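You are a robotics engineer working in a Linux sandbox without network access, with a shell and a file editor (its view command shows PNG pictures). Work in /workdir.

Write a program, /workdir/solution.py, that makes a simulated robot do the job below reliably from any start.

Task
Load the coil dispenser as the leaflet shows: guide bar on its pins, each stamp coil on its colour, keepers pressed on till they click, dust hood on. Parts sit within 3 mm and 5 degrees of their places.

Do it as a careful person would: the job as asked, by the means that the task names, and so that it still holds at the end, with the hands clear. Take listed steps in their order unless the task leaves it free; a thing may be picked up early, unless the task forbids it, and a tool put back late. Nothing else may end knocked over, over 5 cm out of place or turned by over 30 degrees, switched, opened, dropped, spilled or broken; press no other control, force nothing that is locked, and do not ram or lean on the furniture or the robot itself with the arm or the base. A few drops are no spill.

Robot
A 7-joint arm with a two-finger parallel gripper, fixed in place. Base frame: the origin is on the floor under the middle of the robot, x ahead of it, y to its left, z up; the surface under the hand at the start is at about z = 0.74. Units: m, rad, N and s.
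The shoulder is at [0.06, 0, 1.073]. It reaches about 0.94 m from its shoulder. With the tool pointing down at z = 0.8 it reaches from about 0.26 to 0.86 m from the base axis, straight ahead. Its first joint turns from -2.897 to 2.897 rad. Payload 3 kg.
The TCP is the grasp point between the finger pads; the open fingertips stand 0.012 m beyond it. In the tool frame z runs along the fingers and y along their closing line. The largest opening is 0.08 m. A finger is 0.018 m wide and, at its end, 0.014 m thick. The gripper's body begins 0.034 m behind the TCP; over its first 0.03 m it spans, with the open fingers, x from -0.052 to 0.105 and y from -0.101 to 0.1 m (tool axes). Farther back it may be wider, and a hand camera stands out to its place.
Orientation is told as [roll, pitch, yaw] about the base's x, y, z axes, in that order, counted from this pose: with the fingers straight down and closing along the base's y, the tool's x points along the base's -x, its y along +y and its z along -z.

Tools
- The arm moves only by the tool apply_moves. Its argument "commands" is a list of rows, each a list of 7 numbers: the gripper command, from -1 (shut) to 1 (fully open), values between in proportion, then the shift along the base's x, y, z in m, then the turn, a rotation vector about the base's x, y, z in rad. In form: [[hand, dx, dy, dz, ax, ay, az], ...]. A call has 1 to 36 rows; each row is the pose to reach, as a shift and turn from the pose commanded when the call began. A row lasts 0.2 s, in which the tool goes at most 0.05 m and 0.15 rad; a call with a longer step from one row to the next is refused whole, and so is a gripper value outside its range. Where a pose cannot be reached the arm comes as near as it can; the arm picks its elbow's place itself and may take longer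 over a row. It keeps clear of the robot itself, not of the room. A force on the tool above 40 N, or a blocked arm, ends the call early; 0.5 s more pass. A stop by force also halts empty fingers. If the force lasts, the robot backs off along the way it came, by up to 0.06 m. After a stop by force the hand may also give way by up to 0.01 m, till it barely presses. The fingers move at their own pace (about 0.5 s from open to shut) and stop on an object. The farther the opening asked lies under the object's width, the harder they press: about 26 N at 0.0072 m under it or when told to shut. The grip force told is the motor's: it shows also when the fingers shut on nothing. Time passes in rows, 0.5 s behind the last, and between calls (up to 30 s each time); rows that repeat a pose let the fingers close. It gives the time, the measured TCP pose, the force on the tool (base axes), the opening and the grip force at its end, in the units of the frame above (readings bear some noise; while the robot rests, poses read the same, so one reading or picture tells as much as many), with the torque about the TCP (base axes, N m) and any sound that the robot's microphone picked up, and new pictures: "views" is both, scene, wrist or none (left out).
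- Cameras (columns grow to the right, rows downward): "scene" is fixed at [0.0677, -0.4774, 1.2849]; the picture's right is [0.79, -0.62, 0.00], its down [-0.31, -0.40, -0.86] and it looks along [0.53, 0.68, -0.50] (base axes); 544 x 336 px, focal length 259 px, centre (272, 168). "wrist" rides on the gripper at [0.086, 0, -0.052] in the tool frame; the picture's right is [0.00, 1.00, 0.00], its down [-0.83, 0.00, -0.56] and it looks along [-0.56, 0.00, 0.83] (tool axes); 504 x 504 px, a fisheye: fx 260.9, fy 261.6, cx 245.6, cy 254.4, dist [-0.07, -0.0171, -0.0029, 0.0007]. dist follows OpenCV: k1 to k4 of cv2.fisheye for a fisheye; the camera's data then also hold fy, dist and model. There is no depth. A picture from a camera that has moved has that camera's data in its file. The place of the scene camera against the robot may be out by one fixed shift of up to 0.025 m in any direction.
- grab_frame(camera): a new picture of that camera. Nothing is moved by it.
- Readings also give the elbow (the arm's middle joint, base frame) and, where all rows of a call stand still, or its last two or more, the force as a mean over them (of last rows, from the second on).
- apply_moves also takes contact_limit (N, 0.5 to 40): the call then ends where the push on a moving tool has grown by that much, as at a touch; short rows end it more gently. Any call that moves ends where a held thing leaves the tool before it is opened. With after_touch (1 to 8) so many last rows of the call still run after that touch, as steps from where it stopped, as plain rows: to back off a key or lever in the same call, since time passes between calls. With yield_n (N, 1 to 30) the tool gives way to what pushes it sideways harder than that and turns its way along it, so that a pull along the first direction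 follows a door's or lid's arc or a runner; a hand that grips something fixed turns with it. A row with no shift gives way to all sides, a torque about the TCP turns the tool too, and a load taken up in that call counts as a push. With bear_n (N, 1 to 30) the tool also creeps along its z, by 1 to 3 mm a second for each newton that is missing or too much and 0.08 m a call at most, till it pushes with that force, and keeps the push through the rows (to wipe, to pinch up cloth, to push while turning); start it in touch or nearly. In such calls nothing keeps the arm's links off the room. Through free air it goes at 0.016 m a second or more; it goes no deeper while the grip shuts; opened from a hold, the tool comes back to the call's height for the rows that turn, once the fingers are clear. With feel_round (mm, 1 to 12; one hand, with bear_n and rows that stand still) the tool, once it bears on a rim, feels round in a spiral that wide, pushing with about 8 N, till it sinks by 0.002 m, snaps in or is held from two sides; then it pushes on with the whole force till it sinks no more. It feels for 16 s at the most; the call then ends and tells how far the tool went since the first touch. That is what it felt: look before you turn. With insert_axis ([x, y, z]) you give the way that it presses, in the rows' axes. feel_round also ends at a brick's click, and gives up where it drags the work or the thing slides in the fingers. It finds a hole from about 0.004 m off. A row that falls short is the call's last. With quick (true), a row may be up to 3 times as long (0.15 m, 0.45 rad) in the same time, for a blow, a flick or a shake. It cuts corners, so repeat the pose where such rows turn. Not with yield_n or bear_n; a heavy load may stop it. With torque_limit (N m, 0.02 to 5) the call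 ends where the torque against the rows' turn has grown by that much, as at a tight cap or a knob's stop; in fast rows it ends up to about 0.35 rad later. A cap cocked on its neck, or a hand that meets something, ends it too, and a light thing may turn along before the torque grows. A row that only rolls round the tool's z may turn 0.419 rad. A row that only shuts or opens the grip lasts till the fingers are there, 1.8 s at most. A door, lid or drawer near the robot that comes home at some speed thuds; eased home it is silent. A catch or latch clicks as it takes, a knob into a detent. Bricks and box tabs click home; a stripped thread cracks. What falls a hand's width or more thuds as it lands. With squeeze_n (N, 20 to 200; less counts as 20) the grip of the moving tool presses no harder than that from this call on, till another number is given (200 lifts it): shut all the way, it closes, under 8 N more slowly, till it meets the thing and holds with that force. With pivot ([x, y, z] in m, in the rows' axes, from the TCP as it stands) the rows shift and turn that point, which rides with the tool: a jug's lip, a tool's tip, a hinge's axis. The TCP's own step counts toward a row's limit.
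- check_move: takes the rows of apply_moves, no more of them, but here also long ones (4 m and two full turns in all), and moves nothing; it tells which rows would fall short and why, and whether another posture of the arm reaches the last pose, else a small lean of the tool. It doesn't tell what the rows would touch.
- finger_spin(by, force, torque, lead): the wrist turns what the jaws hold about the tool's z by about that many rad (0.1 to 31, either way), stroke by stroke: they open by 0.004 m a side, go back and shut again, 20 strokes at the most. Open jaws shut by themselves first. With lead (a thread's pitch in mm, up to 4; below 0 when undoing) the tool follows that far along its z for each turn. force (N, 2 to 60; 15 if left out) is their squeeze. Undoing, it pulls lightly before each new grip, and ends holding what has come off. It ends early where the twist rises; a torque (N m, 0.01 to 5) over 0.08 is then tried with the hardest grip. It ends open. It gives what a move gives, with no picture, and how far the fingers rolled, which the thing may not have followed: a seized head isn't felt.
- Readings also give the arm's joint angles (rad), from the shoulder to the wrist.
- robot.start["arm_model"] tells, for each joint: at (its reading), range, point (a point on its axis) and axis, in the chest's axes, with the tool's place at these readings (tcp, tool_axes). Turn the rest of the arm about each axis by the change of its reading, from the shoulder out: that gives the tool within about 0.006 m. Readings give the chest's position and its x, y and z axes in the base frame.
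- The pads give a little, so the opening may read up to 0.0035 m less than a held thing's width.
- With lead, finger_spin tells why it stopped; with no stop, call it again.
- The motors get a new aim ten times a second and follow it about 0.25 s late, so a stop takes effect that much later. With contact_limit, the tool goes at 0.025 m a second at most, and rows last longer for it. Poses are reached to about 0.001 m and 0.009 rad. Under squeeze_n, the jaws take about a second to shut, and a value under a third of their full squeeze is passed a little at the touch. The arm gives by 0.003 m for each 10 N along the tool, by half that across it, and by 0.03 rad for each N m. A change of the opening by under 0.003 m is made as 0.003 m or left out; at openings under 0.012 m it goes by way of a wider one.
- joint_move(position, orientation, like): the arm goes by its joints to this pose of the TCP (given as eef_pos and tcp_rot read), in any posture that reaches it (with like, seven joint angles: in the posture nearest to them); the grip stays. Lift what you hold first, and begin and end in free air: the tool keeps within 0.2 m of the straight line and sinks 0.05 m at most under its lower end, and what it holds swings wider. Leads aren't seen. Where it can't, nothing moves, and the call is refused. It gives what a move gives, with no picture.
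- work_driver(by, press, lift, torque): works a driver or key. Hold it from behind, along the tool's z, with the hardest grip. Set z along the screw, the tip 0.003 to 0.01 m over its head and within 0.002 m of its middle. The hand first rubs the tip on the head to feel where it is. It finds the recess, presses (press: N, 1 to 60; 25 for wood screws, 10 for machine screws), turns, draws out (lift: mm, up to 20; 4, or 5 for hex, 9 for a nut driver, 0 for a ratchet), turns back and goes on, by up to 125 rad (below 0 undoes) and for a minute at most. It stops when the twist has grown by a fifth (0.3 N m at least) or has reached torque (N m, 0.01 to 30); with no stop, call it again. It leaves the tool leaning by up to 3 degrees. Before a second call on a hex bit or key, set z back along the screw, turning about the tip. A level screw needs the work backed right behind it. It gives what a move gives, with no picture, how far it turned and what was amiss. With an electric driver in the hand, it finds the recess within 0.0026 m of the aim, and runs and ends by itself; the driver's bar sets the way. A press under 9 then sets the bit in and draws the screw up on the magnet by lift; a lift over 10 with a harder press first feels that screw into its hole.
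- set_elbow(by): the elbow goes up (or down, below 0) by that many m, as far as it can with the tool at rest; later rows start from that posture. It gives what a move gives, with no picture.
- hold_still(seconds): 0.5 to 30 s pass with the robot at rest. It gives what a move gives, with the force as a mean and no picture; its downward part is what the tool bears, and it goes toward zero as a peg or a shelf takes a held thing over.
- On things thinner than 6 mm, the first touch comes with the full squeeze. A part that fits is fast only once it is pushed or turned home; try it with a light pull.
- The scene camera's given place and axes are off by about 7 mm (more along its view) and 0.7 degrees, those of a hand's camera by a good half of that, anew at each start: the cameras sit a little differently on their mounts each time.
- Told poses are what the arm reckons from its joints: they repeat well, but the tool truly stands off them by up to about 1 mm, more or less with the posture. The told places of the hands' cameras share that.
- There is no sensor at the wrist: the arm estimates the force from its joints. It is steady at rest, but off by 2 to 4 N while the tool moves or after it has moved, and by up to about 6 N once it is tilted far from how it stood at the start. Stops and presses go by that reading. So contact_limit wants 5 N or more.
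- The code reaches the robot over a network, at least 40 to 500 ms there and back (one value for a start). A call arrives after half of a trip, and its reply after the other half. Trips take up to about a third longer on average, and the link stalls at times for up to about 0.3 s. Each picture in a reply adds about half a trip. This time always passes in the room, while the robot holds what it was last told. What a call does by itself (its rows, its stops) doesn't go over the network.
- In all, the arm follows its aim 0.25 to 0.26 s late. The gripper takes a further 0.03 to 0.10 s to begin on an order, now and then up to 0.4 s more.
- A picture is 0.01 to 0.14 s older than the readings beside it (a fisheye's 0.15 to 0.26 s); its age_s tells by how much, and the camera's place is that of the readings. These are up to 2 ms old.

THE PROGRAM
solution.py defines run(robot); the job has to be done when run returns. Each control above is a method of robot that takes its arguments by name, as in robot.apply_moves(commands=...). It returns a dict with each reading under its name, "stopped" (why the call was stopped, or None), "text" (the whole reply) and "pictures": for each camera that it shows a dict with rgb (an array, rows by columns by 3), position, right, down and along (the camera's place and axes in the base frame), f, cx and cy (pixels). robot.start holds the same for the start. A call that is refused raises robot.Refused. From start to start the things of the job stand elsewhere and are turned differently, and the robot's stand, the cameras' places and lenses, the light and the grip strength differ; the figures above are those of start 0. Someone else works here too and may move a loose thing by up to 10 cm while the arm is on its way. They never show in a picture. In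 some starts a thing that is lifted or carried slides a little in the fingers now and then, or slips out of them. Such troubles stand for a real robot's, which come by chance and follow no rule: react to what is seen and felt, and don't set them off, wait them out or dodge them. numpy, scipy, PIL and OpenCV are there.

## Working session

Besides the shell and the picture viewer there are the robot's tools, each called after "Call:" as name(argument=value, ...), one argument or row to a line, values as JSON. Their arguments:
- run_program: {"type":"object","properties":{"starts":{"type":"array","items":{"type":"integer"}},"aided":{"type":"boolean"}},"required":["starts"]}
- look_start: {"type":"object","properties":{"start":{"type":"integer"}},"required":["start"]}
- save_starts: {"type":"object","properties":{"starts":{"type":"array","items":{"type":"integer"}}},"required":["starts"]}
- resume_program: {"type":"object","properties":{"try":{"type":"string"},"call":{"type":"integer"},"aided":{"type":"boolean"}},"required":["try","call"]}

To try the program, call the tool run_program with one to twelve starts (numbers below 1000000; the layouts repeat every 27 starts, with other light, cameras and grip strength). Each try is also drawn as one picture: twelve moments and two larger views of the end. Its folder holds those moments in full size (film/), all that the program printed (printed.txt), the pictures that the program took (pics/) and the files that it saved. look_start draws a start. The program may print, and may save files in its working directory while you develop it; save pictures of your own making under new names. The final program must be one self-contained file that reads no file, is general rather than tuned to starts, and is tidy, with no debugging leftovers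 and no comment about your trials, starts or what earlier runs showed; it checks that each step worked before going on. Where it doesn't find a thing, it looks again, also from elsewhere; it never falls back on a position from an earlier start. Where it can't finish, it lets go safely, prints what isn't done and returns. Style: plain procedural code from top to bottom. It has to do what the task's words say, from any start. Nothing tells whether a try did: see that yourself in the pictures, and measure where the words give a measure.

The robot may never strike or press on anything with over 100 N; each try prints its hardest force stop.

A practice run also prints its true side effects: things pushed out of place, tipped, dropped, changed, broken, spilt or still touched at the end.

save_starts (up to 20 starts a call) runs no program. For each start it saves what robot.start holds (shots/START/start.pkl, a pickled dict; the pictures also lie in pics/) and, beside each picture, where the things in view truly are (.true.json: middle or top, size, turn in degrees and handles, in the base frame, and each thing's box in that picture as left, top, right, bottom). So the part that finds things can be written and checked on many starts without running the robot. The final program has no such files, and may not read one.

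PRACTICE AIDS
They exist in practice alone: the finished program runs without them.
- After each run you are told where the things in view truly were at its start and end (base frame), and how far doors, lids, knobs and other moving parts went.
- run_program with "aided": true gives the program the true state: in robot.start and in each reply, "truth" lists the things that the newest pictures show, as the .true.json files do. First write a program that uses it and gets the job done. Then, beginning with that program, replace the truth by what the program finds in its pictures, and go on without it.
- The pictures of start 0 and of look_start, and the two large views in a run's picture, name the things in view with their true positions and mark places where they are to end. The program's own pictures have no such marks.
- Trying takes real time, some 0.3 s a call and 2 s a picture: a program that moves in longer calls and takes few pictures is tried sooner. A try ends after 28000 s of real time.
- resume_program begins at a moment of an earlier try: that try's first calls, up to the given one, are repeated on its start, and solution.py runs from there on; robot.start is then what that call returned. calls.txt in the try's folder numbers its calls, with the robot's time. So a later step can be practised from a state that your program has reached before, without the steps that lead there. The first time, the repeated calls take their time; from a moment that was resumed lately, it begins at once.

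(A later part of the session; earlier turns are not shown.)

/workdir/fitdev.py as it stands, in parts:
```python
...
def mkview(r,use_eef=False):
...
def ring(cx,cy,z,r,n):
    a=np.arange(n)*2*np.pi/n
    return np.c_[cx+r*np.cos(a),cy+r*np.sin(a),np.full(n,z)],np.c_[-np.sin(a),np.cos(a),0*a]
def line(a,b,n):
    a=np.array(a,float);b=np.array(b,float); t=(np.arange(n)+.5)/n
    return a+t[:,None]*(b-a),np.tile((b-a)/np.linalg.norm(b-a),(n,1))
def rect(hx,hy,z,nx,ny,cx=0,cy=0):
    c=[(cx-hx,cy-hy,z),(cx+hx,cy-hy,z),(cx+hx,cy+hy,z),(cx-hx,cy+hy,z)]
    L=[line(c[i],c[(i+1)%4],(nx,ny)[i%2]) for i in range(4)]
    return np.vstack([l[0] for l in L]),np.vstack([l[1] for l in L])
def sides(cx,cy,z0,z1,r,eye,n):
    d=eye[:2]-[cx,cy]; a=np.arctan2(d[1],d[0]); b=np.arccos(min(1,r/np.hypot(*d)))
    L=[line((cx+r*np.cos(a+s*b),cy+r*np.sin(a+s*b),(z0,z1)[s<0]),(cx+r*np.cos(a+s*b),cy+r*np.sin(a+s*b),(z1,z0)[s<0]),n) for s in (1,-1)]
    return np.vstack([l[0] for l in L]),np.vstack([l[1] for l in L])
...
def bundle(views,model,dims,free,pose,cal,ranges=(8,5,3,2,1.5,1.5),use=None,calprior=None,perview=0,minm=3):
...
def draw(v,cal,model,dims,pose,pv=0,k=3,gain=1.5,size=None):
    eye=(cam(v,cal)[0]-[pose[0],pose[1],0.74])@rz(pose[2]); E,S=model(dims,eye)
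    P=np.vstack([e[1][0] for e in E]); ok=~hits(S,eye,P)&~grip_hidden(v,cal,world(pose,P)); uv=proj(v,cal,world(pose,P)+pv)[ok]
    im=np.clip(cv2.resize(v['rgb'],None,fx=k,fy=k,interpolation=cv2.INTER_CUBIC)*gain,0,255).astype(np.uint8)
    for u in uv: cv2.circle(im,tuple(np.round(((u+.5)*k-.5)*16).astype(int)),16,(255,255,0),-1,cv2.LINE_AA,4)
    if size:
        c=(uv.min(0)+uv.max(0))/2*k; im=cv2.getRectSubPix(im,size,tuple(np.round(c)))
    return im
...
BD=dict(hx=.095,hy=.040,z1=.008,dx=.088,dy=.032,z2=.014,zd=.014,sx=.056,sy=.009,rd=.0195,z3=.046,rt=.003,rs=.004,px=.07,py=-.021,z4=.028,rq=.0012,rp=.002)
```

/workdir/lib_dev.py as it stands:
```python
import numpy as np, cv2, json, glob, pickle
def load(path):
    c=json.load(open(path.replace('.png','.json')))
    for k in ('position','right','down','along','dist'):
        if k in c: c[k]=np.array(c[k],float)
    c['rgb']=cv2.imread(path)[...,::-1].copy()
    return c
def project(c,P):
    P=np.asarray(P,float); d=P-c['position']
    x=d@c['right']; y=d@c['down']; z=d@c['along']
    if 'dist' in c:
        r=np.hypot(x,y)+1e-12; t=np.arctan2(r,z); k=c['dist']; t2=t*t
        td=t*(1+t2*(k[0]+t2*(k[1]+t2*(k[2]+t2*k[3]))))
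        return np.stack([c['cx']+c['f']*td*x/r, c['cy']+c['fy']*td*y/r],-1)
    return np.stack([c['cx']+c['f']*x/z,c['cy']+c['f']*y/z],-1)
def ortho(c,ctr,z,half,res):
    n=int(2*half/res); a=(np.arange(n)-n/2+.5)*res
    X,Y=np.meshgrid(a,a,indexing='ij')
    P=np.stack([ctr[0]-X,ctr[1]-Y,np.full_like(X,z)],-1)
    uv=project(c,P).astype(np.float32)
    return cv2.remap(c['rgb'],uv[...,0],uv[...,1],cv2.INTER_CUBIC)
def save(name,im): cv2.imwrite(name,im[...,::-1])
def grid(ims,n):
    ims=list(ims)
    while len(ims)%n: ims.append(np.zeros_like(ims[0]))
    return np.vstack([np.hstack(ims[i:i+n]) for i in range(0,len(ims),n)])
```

View /workdir/v/a.png

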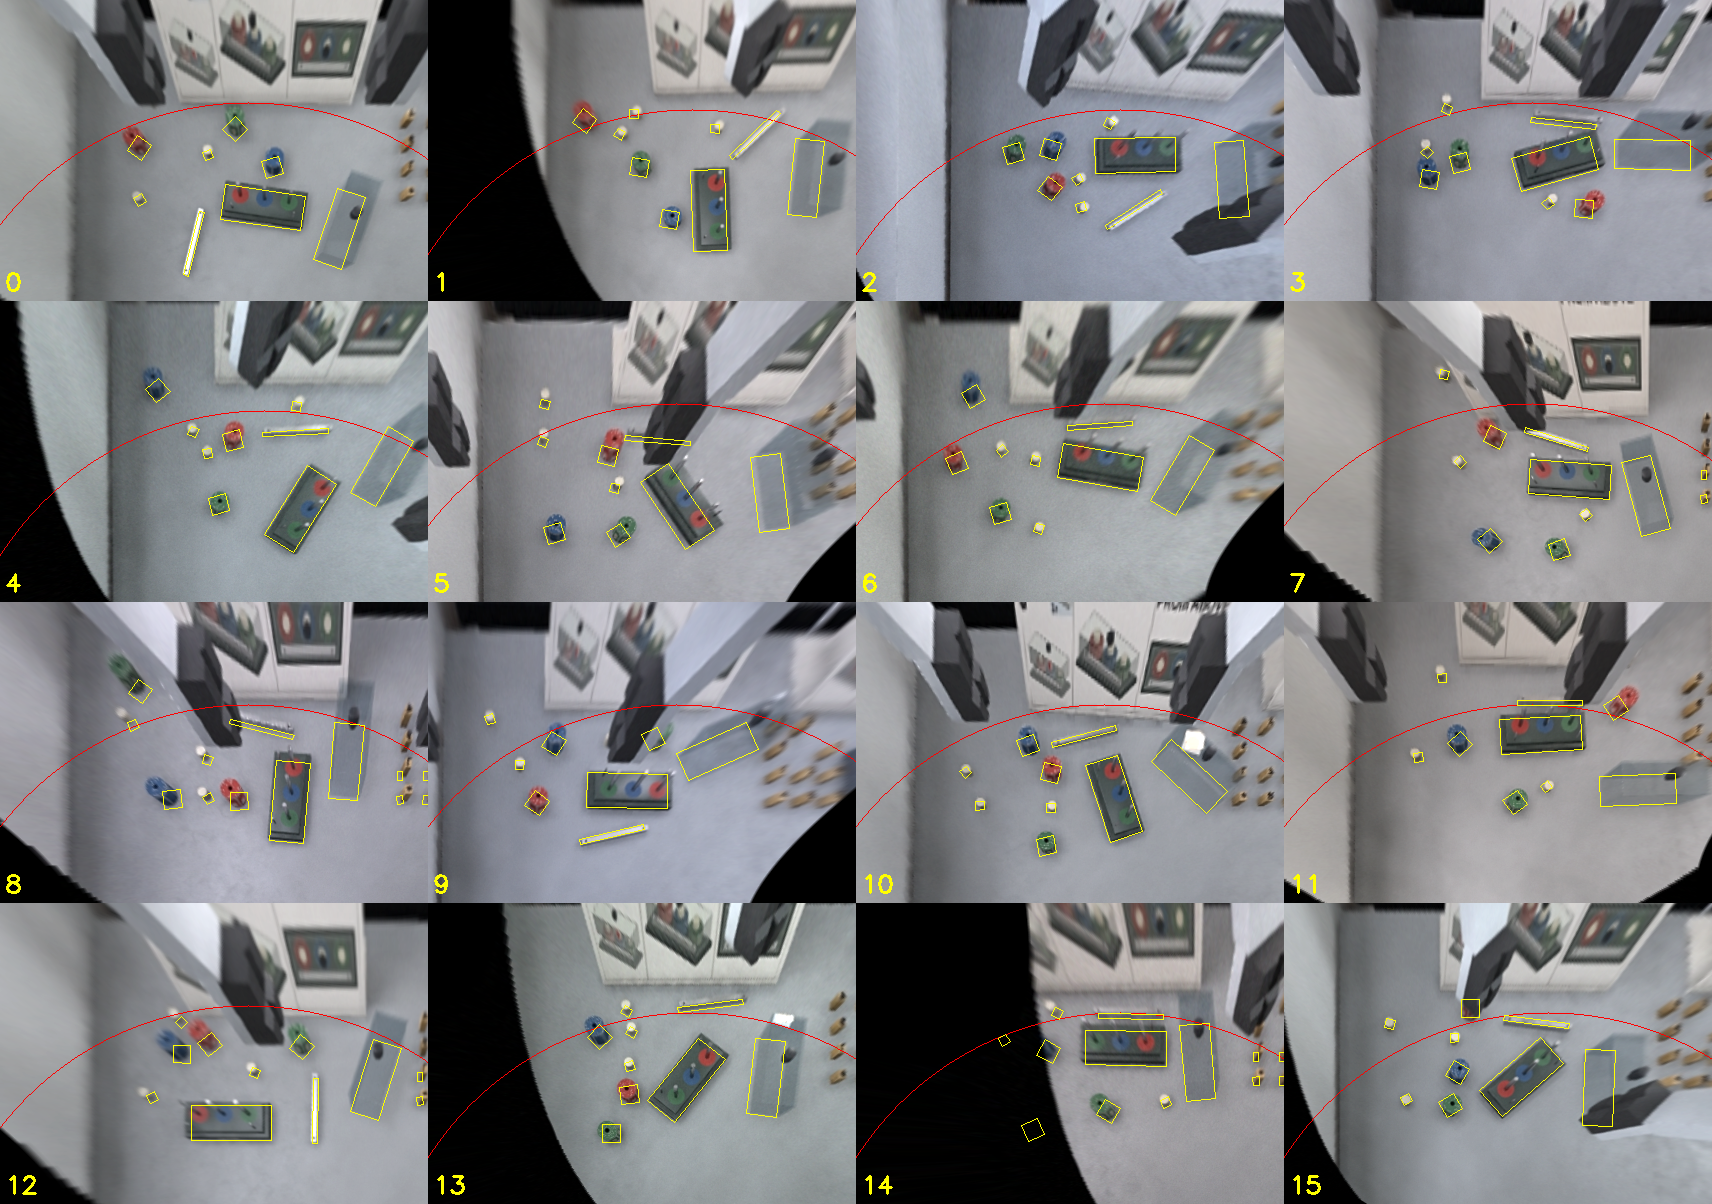

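View /workdir/v/b.png

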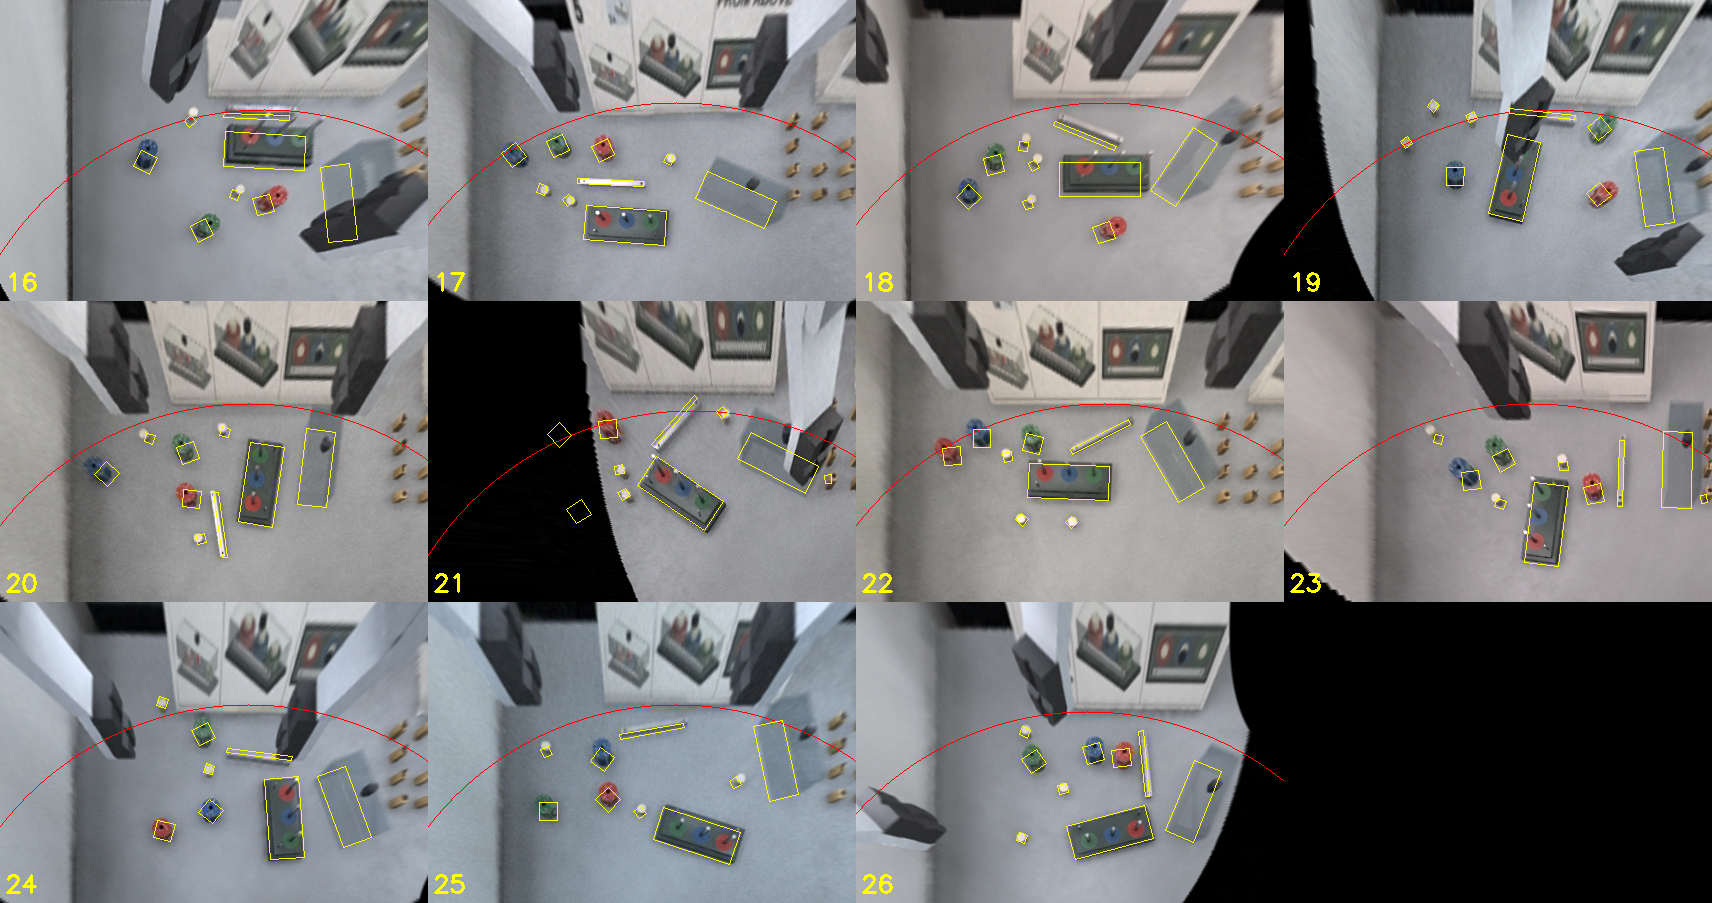

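```bash
cd /workdir; cat > solution.py <<'EOF'
import numpy as np, pickle
from scipy.spatial.transform import Rotation as Rot
S = {}
LOG = []
def rot(r): return Rot.from_euler('xyz', r).as_matrix()
def goto(robot, p, R, grip=1.0, views='wrist', hold=2, tag=''):
    p0, Rc = S['p'], S['R']
    dp = np.array(p) - p0; rv = Rot.from_matrix(R @ Rc.T).as_rotvec()
    n = int(max(1, np.ceil(np.linalg.norm(dp) / 0.04), np.ceil(np.linalg.norm(rv) / 0.13)))
    rows = [[grip, *(dp * k / n), *(rv * k / n)] for k in range(1, n + 1)]
    rows += [rows[-1]] * hold
    r = robot.apply_moves(commands=[[float(v) for v in x] for x in rows], views=views)
    S['p'], S['R'] = np.array(p), R
    if r['stopped']: print(r['stopped'])
    r['tag'] = tag
    if views != 'none': LOG.append(r)
    S['r'] = r
    return r
def run(robot):
    S['p'], S['R'] = np.array(robot.start['eef_pos']), rot(robot.start['tcp_rot'])
    T = robot.start['truth']
    def thing(n): return np.array(min([t for t in T if n in t['name']], key=lambda t: t['centre'][0])['centre'])
    c = robot.start['pictures']['scene']
    p = np.array(c['position']) + 0.33 * np.array(c['along']) - [0, 0, 0.04]
    a = np.arctan2(c['along'][1], c['along'][0])
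    goto(robot, p, rot([0, 0, a - np.pi / 2]), views='scene', tag='hand')
    goto(robot, p, rot([0, 0, a - np.pi]), views='scene', tag='hand')
    goto(robot, p + [0.03, 0, 0], rot([0.8, 0, 0]), views='scene', tag='hand')
    goto(robot, [0.5, -0.1, 1.0], rot([0, 0, 0]), views='none')
    for name, zs in (('base', (0.87, 0.84)), ('bar', (0.85, 0.83)), ('blue', (0.83, 0.80)), ('keeper', (0.82, 0.80)), ('hood', (0.9, 0.86))):
        b = thing(name)
        goto(robot, [b[0], b[1], 0.9], rot([0, 0, 0]), views='none')
        for yaw in (-1.3, 0, 1.3):
            d = np.array([np.cos(yaw), np.sin(yaw), 0])
            for off, z in zip((0.05, -0.0), zs):
                q = b + d * off; q[2] = z
                goto(robot, q, rot([0, 0, yaw]), tag=name)
        goto(robot, [b[0], b[1], 0.9], rot([0, 0, 0]), views='none')
    for y in (-0.25, 0.0, 0.25):
        goto(robot, [0.68, y, 0.95], rot([0, -0.5, -y]), tag='leaflet')
    pickle.dump(LOG, open('log.pkl', 'wb'))
EOF
```

```text
(no output)
```

Call:
run_program(
  starts=[12],
  aided=true,
)

```text
start 12: the program ran to its end; ended at 131 s after 47 calls; force stops 1, the hardest at 40 N; side effects: none; picture: runs/006_start12/film.png
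truly, at the start (base frame, m): coil dispenser base middle [0.55, 0.041, 0.766], turned -90.0 degrees; guide bar middle [0.58, -0.168, 0.745], turned 179.0 degrees; dust hood middle [0.657, -0.32, 0.774], turned -18.0 degrees; red stamp coil middle [0.746, 0.095, 0.752], turned -50.0 degrees; blue stamp coil middle [0.722, 0.165, 0.752], turned 179.0 degrees; green stamp coil middle [0.739, -0.134, 0.752], turned 48.0 degrees; coil keeper middle [0.801, 0.166, 0.746], turned -45.0 degrees; coil keeper middle [0.613, 0.239, 0.746], turned 27.0 degrees; coil keeper middle [0.675, -0.018, 0.746], turned -21.0 degrees; star type middle [0.605, -0.43, 0.752], turned -86.0 degrees; letter r type middle [0.605, -0.495, 0.752], turned 88.0 degrees; letter l type middle [0.665, -0.43, 0.752], turned 88.0 degrees
truly, at the end (base frame, m): coil dispenser base middle [0.55, 0.041, 0.766], turned -90.0 degrees; guide bar middle [0.58, -0.168, 0.745], turned 179.0 degrees; dust hood middle [0.657, -0.32, 0.774], turned -18.0 degrees; red stamp coil middle [0.746, 0.095, 0.752], turned -50.0 degrees; blue stamp coil middle [0.722, 0.165, 0.752], turned 179.0 degrees; green stamp coil middle [0.739, -0.134, 0.752], turned 48.0 degrees; coil keeper middle [0.801, 0.166, 0.746], turned -45.0 degrees; coil keeper middle [0.659, 0.304, 0.746], turned 24.0 degrees; coil keeper middle [0.675, -0.018, 0.746], turned -21.0 degrees; dispenser leaflet middle [0.904, -0.08, 0.873], turned -90.0 degrees
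stopped in row 8: the force on the tool passed its limit at 40 N (the readings are from after the stop); the commanded pose is now the measured one
```

```bash
cd /workdir; cat > t4.py <<'EOF'
from lib_dev import *
L=pickle.load(open('runs/006_start12/log.pkl','rb'))
for i,r in enumerate(L):
    if r['stopped'] or i<3: print(i,r['tag'],r['eef_pos'],r['tcp_rot'],r['stopped'],r['contact_force'])
from scipy.spatial.transform import Rotation as Rot
ims=[]
for r in L[:3]:
    c=r['pictures']['scene']; R=Rot.from_euler('xyz',r['tcp_rot']).as_matrix()@np.diag([-1,1,-1.])
    k=3; im=cv2.resize(c['rgb'],None,fx=k,fy=k,interpolation=cv2.INTER_CUBIC)
    def seg(a,b,col=(255,0,0)):
        u=project(c,np.array([a,b])@R.T+r['eef_pos']); u=((u+.5)*k).astype(int); cv2.line(im,tuple(u[0]),tuple(u[1]),col,1,cv2.LINE_AA)
    for z in (-0.034,-0.064):
        for x in (-.02,.02): seg((x,-.1,z),(x,.1,z))
        for y in (-.1,.1): seg((-.02,y,z),(.02,y,z))
    seg((0,-.04,0.012),(0,.04,0.012),(0,255,0)); seg((0.086,0,-.052),(0.03,0,-0.052),(0,255,0))
    u=(project(c,np.array(r['eef_pos'])+R@[0,0,-0.06])*k).astype(int)
    ims.append(cv2.getRectSubPix(im,(640,600),(float(u[0]),float(u[1]))))
save('v/a.png',grid(ims,3))
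EOF
python3 t4.py
```

```text
0 hand [0.4909, -0.309, 0.9662] [-0.001, 0.0, -0.447] None [-0.4, -0.7, -0.4]
1 hand [0.4911, -0.3094, 0.9664] [0.005, -0.002, -2.019] None [0.2, -0.4, 0.6]
2 hand [0.5208, -0.3092, 0.9664] [0.798, 0.0, 0.0] None [-0.8, -0.5, 1.1]
35 leaflet [0.6801, 0.229, 0.9485] [0.003, -0.494, -0.243] stopped in row 8: the force on the tool passed its limit at 40 N (the readings are from after the stop); the commanded pose is now the measured one [-0.2, -0.2, 1.2]
```

View /workdir/v/a.png

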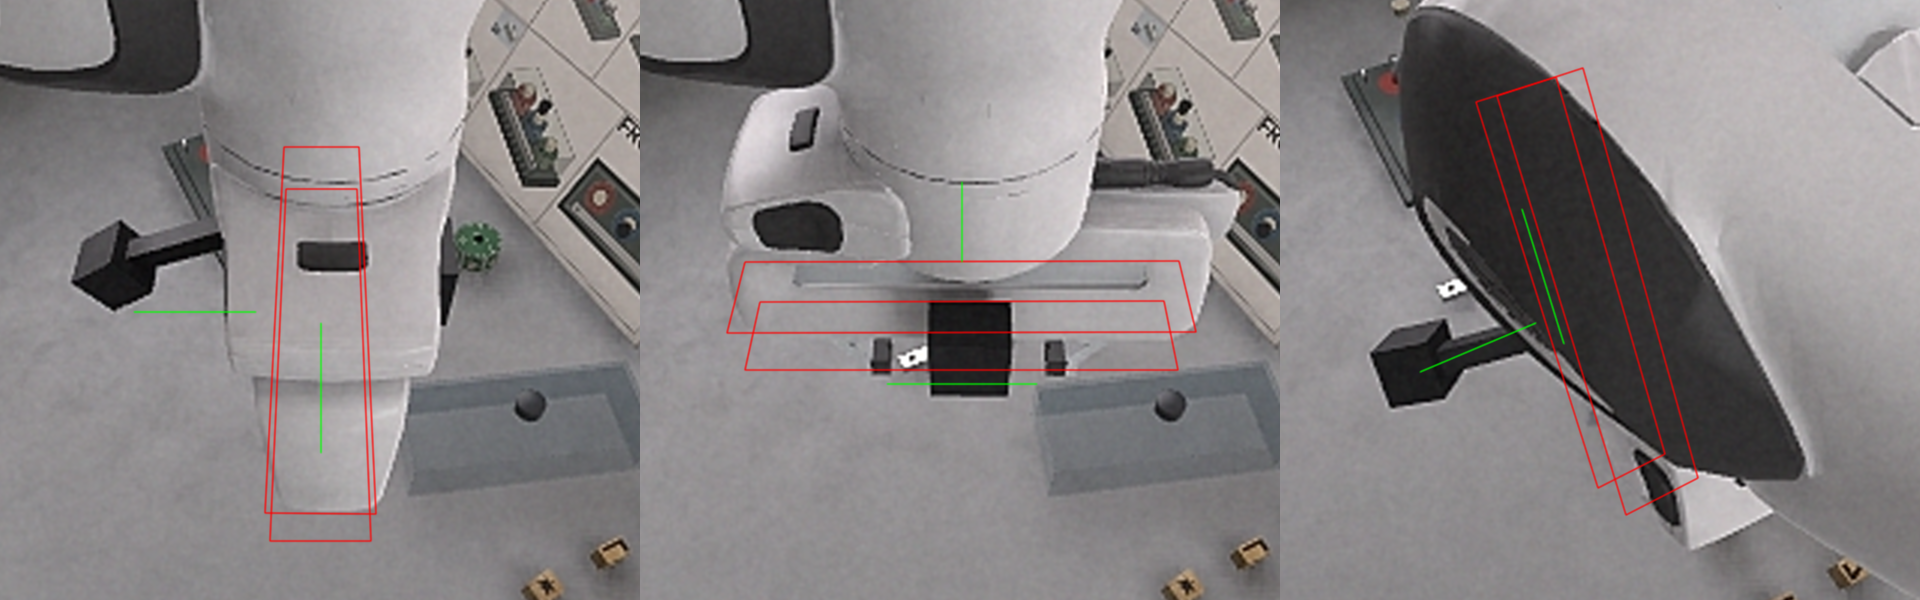

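```bash
cd /workdir; ls runs/006_start12/film; cat > t4.py <<'EOF'
from lib_dev import *
L=pickle.load(open('runs/006_start12/log.pkl','rb'))
print(L[35]['text'])
fs=sorted(glob.glob('runs/006_start12/film/*.png'))
a=cv2.imread(fs[-1])[...,::-1]; a=cv2.resize(a,None,fx=600/a.shape[0],fy=600/a.shape[0])
b=cv2.resize(L[35]['pictures']['wrist']['rgb'][::-1,::-1],(600,600))
save('v/a.png',np.hstack([a,b]))
EOF
python3 t4.py
```

```text
00_0s.png
01_6s.png
02_16s.png
03_31s.png
04_42s.png
05_53s.png
06_65s.png
07_75s.png
08_86s.png
09_104s.png
10_119s.png
11_131s.png
clock: 130.3
eef_pos: [0.6801, 0.229, 0.9485]
tcp_rot: [0.003, -0.494, -0.243]
contact_force: [-0.2, -0.2, 1.2]
torque: [0.0, 0.09, 0.06]
width: 0.0799
gripper_force: 0.1
joint angles: [0.922, 0.415, -0.571, 2.07, -0.248, 0.33, 0.895]
elbow: [0.2109, 0.1249, 1.3341]
joints allow a turn about the tool's z of: [2.094, -4.887]
chest position: [-0.0002, 0.0001, 1.0729]
chest axes: [[1.0, 0.0001, 0.0001], [-0.0001, 1.0, 0.0], [-0.0001, 0.0, 1.0]]
stops so far: 1, the hardest at 40 N
stopped in row 8: the force on the tool passed its limit at 40 N (the readings are from after the stop); the commanded pose is now the measured one
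```

View /workdir/v/a.png

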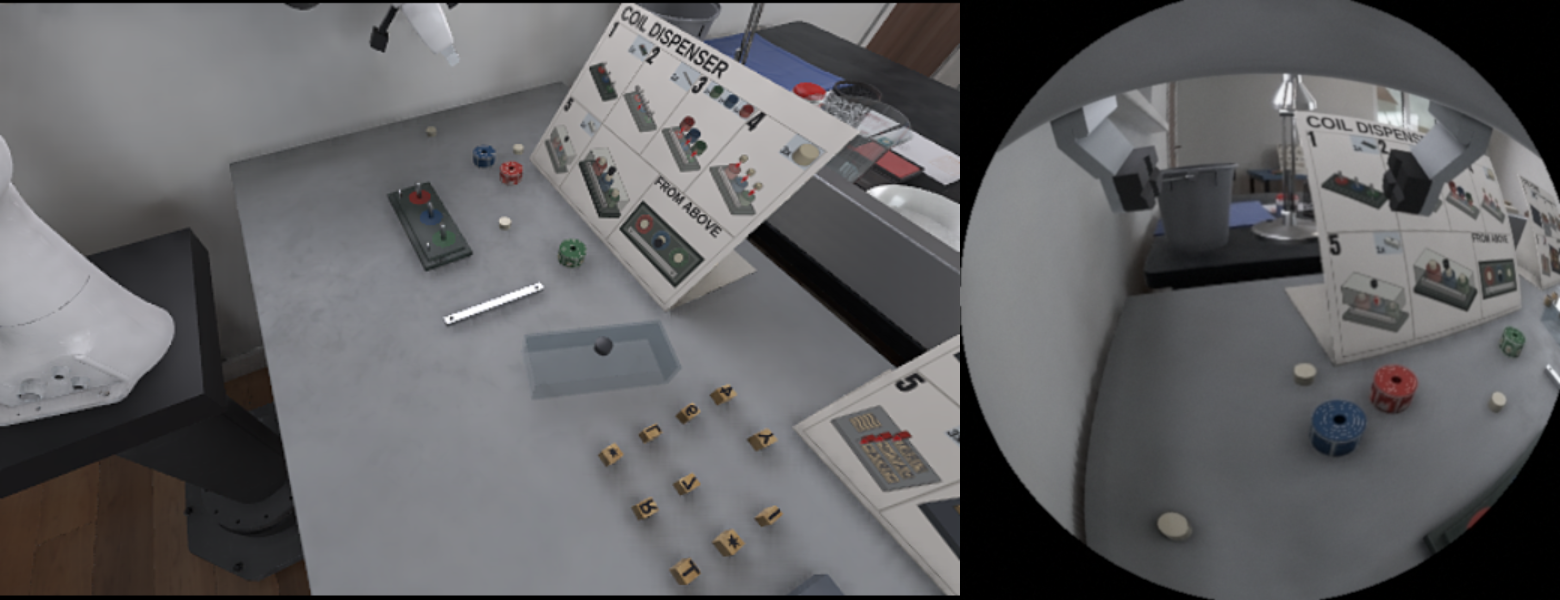

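```bash
cd /workdir; cat > t5.py <<'EOF'
from fitdev import *
BD.update(sx=.058,rd=.02,z2=.018,hx=.101,hy=.043,z1=.0103,dx=.091,dy=.0325,sy=.008,z3=.052,px=.072,py=-.024,z4=.032,rt=.0037,rs=.0047)
L=pickle.load(open('runs/006_start12/log.pkl','rb'))
def V(tag): return [mkview(r) for r in L if r['tag']==tag]
use=lambda K,r:np.char.startswith(K,'disc')|((r<4)&np.isin(K,['ledge','tip']))
d,p,cal,pv=bundle(V('base'),base_model,BD,[],(0.55,0.041,-np.pi/2),np.zeros(6),use=use,ranges=(14,12,8,5,3,2,2))
d,p,cal,pv=bundle(V('base'),base_model,BD,[k for k in BD if k not in('zd','z2')],p,cal,use=lambda K,r:~np.isin(K,['foot','dfoot']),ranges=(3,2,2,1.5),perview=0.0005)
fix=np.full(6,1e-6); ims=[]
def bar(d,eye):
    return [('top',rect(d['hx'],d['hy'],d['h'],30,3)),('foot',rect(d['hx'],d['hy'],0,30,3)),('hole',ring(d['px'],0,d['h'],d['r'],10)),('hole',ring(-d['px'],0,d['h'],d['r'],10))],[('box',0,0,0,d['h'],d['hx'],d['hy'])]
D=dict(hx=.082,hy=.006,h=.01,px=.072,r=.003)
d,p,c,pv=bundle(V('bar'),bar,D,list(D),(0.58,-0.168,np.radians(179)),cal,calprior=fix,ranges=(5,4,3,2,2),perview=0.0005)
ims+=[draw(V('bar')[i],c,bar,d,p,pv[i],k=4,size=(400,400)) for i in (2,3)]
def coil(d,eye):
    return [('top',ring(0,0,d['h'],d['r'],40)),('foot',ring(0,0,0,d['r'],40)),('side',sides(0,0,0,d['h'],d['r'],eye,6)),('hole',ring(0,0,d['h'],d['ri'],16))],[('cyl',0,0,0,d['h'],d['r'])]
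D=dict(r=.022,h=.025,ri=.0055)
d,p,c,pv=bundle(V('blue'),coil,D,list(D),(0.722,0.165,0),cal,calprior=fix,ranges=(5,4,3,2,2),perview=0.0005)
ims+=[draw(V('blue')[i],c,coil,d,p,pv[i],k=3,size=(400,400)) for i in (2,3)]
def keep(d,eye):
    return [('top',ring(0,0,d['h'],d['rt'],40)),('foot',ring(0,0,0,d['r'],40)),('side',sides(0,0,0,d['h'],d['r'],eye,6))],[('cyl',0,0,0,d['h'],d['r']-0.0005)]
D=dict(r=.011,h=.012,rt=.011)
print([[t['centre'] for t in r['truth'] if 'keeper' in t['name']] for r in L if r['tag']=='keeper'][:2])
for x,y in ((0.613,0.239),(0.659,0.304)):
    d,p,c,pv=bundle(V('keeper'),keep,D,list(D),(x,y,0),cal,calprior=fix,ranges=(5,4,3,2,2),perview=0.0005)
ims+=[draw(V('keeper')[i],c,keep,d,p,pv[i],k=6,size=(400,400)) for i in (2,3)]
def hood(d,eye):
    E=[('top',rect(d['hx'],d['hy'],d['h'],30,12)),('foot',rect(d['hx'],d['hy'],0,30,12)),('ktop',ring(0,0,d['k'],d['r'],24)),('kfoot',ring(0,0,d['h'],d['r'],24)),('kside',sides(0,0,d['h'],d['k'],d['r'],eye,5))]
    E+=[('post',line((a*d['hx'],b*d['hy'],0),(a*d['hx'],b*d['hy'],d['h']),8)) for a in (1,-1) for b in (1,-1)]
    return E,[('box',0,0,0,d['h'],d['hx'],d['hy']),('cyl',0,0,0,d['k'],d['r'])]
D=dict(hx=.095,hy=.037,h=.053,k=.068,r=.01)
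d,p,c,pv=bundle(V('hood'),hood,D,list(D),(0.657,-0.32,np.radians(-18)),cal,calprior=fix,ranges=(6,5,4,3,2,2),perview=0.0005,minm=1.5)
b=[draw(V('hood')[i],c,hood,d,p,pv[i],k=2,size=(800,600)) for i in (0,3,5)]
save('v/a.png',np.vstack([grid(ims,6),np.hstack(b)]))
EOF
OMP_NUM_THREADS=1 python3 t5.py
```

```text
{'disc-1': (204, -0.01, 0.2), 'disc0': (207, -0.13, 0.4), 'disc1': (204, -0.02, 0.23), 'ledge': (487, -0.07, 0.4), 'tip': (216, 0.01, 0.45)}
pose [0.5491 0.041 ] -90.00899774156163 cal [-3.8642  1.8618  0.7632  3.3962  7.5723 -5.7603]
{}
{'deck': (450, 0.08, 0.75), 'disc-1': (205, 0.06, 0.21), 'disc0': (207, -0.06, 0.26), 'disc1': (203, 0.03, 0.19), 'ledge': (481, -0.0, 0.32), 'pin': (93, -0.08, 0.78), 'ptip': (96, 0.03, 0.27), 'shaft': (281, 0.02, 0.43), 'tip': (215, 0.01, 0.33)}
pose [0.5491 0.0409] -90.06947849260519 cal [-4.0131  1.8281  0.8973  2.9966  8.0542 -4.8507]
{'hx': 101.0, 'hy': 42.91, 'z1': 10.31, 'dx': 90.27, 'dy': 31.75, 'sx': 57.95, 'sy': 8.04, 'rd': 19.94, 'z3': 51.96, 'rt': 3.7, 'rs': 4.65, 'px': 71.82, 'py': -23.9, 'z4': 32.03, 'rq': 1.29, 'rp': 2.24}
per view sd mm [0.104  0.098  0.1481]
{'foot': (110, -1.51, 2.54), 'hole': (120, -0.01, 0.26), 'top': (396, 0.03, 0.26)}
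pose [ 0.5799 -0.1676] 178.89398201665497 cal [-4.0131  1.8281  0.8973  2.9966  8.0542 -4.8507]
{'hx': 82.1, 'hy': 6.2, 'h': 8.66, 'px': 72.25, 'r': 2.66}
per view sd mm [0.1679 0.2576 0.1427]
{'foot': (92, 67.6, 100.05), 'hole': (96, 19.01, 28.14), 'side': (72, 76.54, 113.28), 'top': (240, 78.82, 116.66)}
pose [0.7213 0.1651] -4954.271921319719 cal [-4.0131  1.8281  0.8974  2.9966  8.0542 -4.8507]
{'r': 22.2, 'h': 23.24, 'ri': 5.24}
per view sd mm [0.4386 0.5146 0.2135]
[[[0.801, 0.166, 0.746], [0.613, 0.239, 0.746], [0.675, -0.018, 0.746]], [[0.801, 0.166, 0.746], [0.659, 0.304, 0.746], [0.675, -0.018, 0.746]]]
{'foot': (40, 31.4, 46.47), 'side': (12, 32.67, 48.35), 'top': (40, 31.42, 46.49)}
pose [0.6134 0.2358] -615.7890821676359 cal [-4.0131  1.8281  0.8973  2.9966  8.0542 -4.8507]
{'r': 11.92, 'h': 0.05, 'rt': 11.88}
per view sd mm [0. 0. 0.]
{'foot': (84, 4.83, 7.15), 'side': (42, 5.41, 8.0), 'top': (130, 4.65, 6.89)}
pose [0.6587 0.3038] 77.0472994367241 cal [-4.0131  1.8281  0.8973  2.9966  8.0542 -4.8507]
{'r': 11.15, 'h': 10.8, 'rt': 10.98}
per view sd mm [0.2254 0.1833 0.2286]
{'foot': (60, 0.15, 0.4), 'kfoot': (53, -0.91, 1.58), 'kside': (60, -0.18, 0.35), 'ktop': (143, 0.18, 0.49), 'post': (36, -0.05, 0.31), 'top': (496, 0.03, 0.25)}
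pose [ 0.6563 -0.3198] -18.017694820872393 cal [-4.0131  1.8281  0.8973  2.9966  8.0542 -4.8507]
{'hx': 94.75, 'hy': 36.85, 'h': 49.29, 'k': 66.99, 'r': 10.75}
per view sd mm [0.1899 0.1925 0.1343]
```

View /workdir/v/a.png

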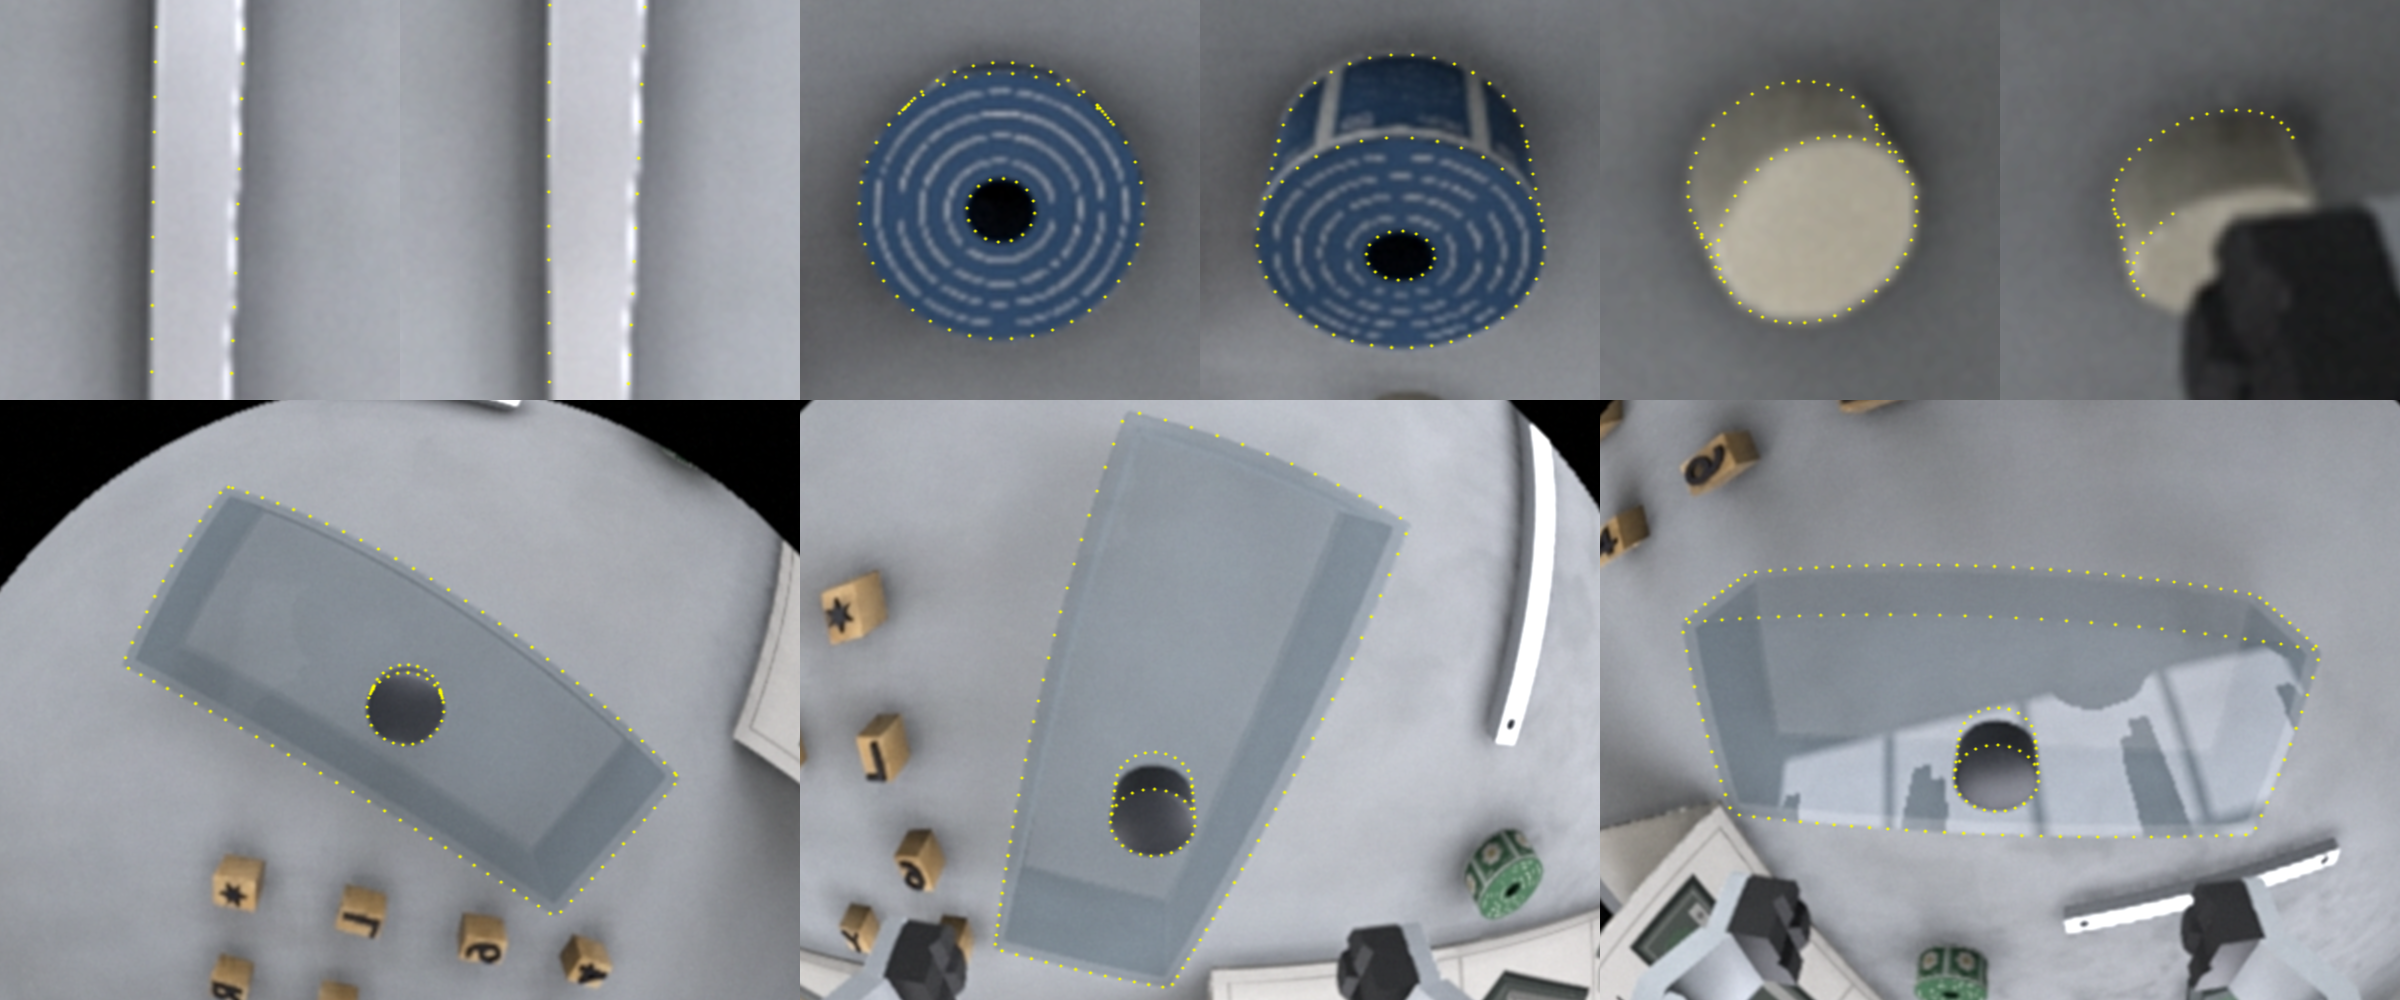

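```bash
cd /workdir
cat > t6.py <<'EOF'
from fitdev import *
L=pickle.load(open('runs/006_start12/log.pkl','rb'))
V=[mkview(r) for r in L if r['tag']=='leaflet']
cal=np.array([-4.0131,1.8281,0.8973,2.9966,8.0542,-4.8507])/1000
def leaf(d,eye):
    w=d['w']; a=(-w,0,d['z']);b=(w,0,d['z']);c=(w,d['b'],d['h']);e=(-w,d['b'],d['h'])
    return [('foot',line(a,b,40)),('r',line(b,c,30)),('top',line(c,e,40)),('l',line(e,a,30))],[]
D=dict(w=.21,b=.15,h=.265,z=0.002)
d,p,c,pv=bundle(V,leaf,D,list(D),(0.81,-0.08,-np.pi/2),cal,calprior=np.full(6,1e-6),ranges=(25,20,15,10,6,4,3,2,2))
ims=[draw(v,c,leaf,d,p,k=1.3,gain=1.2)[::-1,::-1] for v in V]
save('v/a.png',grid(ims,3))
EOF
OMP_NUM_THREADS=1 python3 t6.py
cat > t7.py <<'EOF'
s=open('solution.py').read()
i=s.index("    c = robot.start['pictures']['scene']")
s=s[:i]+'''    for y, z, pitch in ((0.1, 1.0, -0.7), (0.2, 0.87, -0.8), (0.2, 1.15, -0.3), (0.0, 1.1, -0.5)):
        goto(robot, [0.55, y, z], rot([0, pitch, 1.3]), tag='wall')
    goto(robot, [0.55, 0.1, 1.0], rot([0, -0.5, 0.3]), tag='wall')
    pickle.dump(LOG, open('log.pkl', 'wb'))
'''
open('solution.py','w').write(s)
EOF
python3 t7.py
```

```text
{'foot': (120, -0.06, 0.51), 'l': (63, 0.01, 0.35), 'r': (76, 0.03, 0.6)}
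pose [ 0.8071 -0.0802] -89.73728173023203 cal [-4.0131  1.8281  0.8973  2.9966  8.0542 -4.8507]
{'w': 210.26, 'b': 151.54, 'h': 270.39, 'z': 4.83}
```

View /workdir/v/a.png

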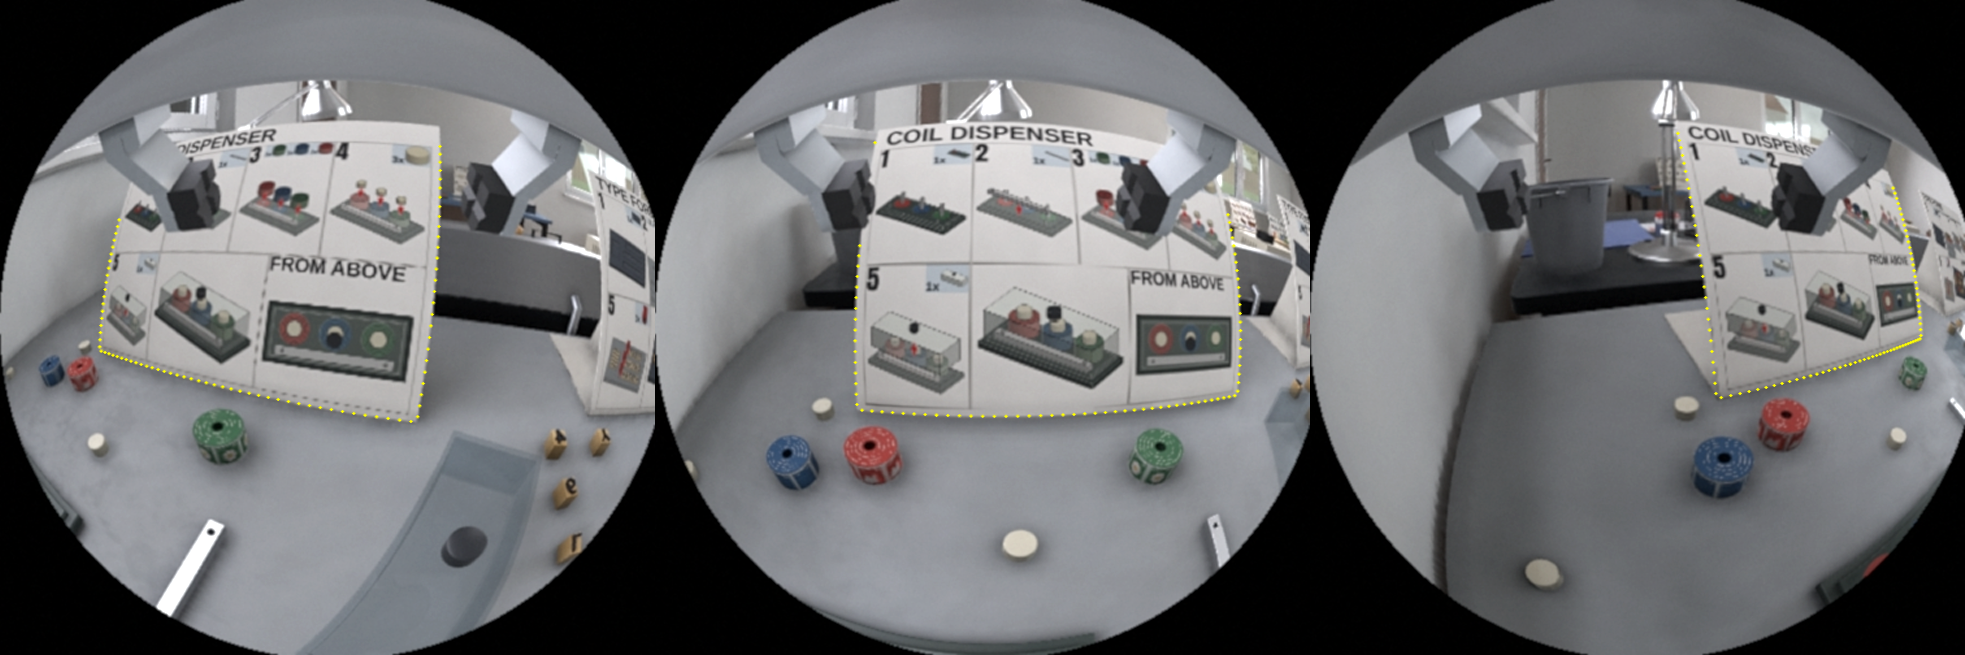

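Call:
run_program(
  starts=[9],
  aided=true,
)

```text
start 9: the program ran to its end; ended at 14 s after 5 calls; force stops 0; side effects: none; picture: runs/007_start9/film.png
truly, at the start (base frame, m): coil dispenser base middle [0.628, 0.122, 0.766], turned 89.0 degrees; guide bar middle [0.519, 0.16, 0.745], turned -77.0 degrees; dust hood middle [0.727, -0.104, 0.774], turned -66.0 degrees; red stamp coil middle [0.597, 0.347, 0.752], turned 145.0 degrees; blue stamp coil middle [0.746, 0.305, 0.752], turned 58.0 degrees; green stamp coil middle [0.758, 0.056, 0.752], turned -65.0 degrees; coil keeper middle [0.807, 0.465, 0.746], turned -72.0 degrees; coil keeper middle [0.692, 0.391, 0.746], turned -91.0 degrees
truly, at the end (base frame, m): coil dispenser base middle [0.628, 0.122, 0.766], turned 89.0 degrees; guide bar middle [0.519, 0.16, 0.745], turned -77.0 degrees; dust hood middle [0.727, -0.104, 0.774], turned -66.0 degrees; red stamp coil middle [0.597, 0.347, 0.752], turned 145.0 degrees; blue stamp coil middle [0.746, 0.305, 0.752], turned 58.0 degrees; green stamp coil middle [0.758, 0.056, 0.752], turned -65.0 degrees; coil keeper middle [0.807, 0.465, 0.746], turned -72.0 degrees; coil keeper middle [0.692, 0.391, 0.746], turned -91.0 degrees; coil keeper middle [0.757, 0.171, 0.746], turned -169.0 degrees; dispenser leaflet middle [0.934, 0.12, 0.873], turned -90.0 degrees; star type middle [0.605, -0.23, 0.752], turned -86.0 degrees; letter l type middle [0.665, -0.23, 0.752], turned 88.0 degrees; figure nine type middle [0.725, -0.23, 0.752], turned -85.0 degrees
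```

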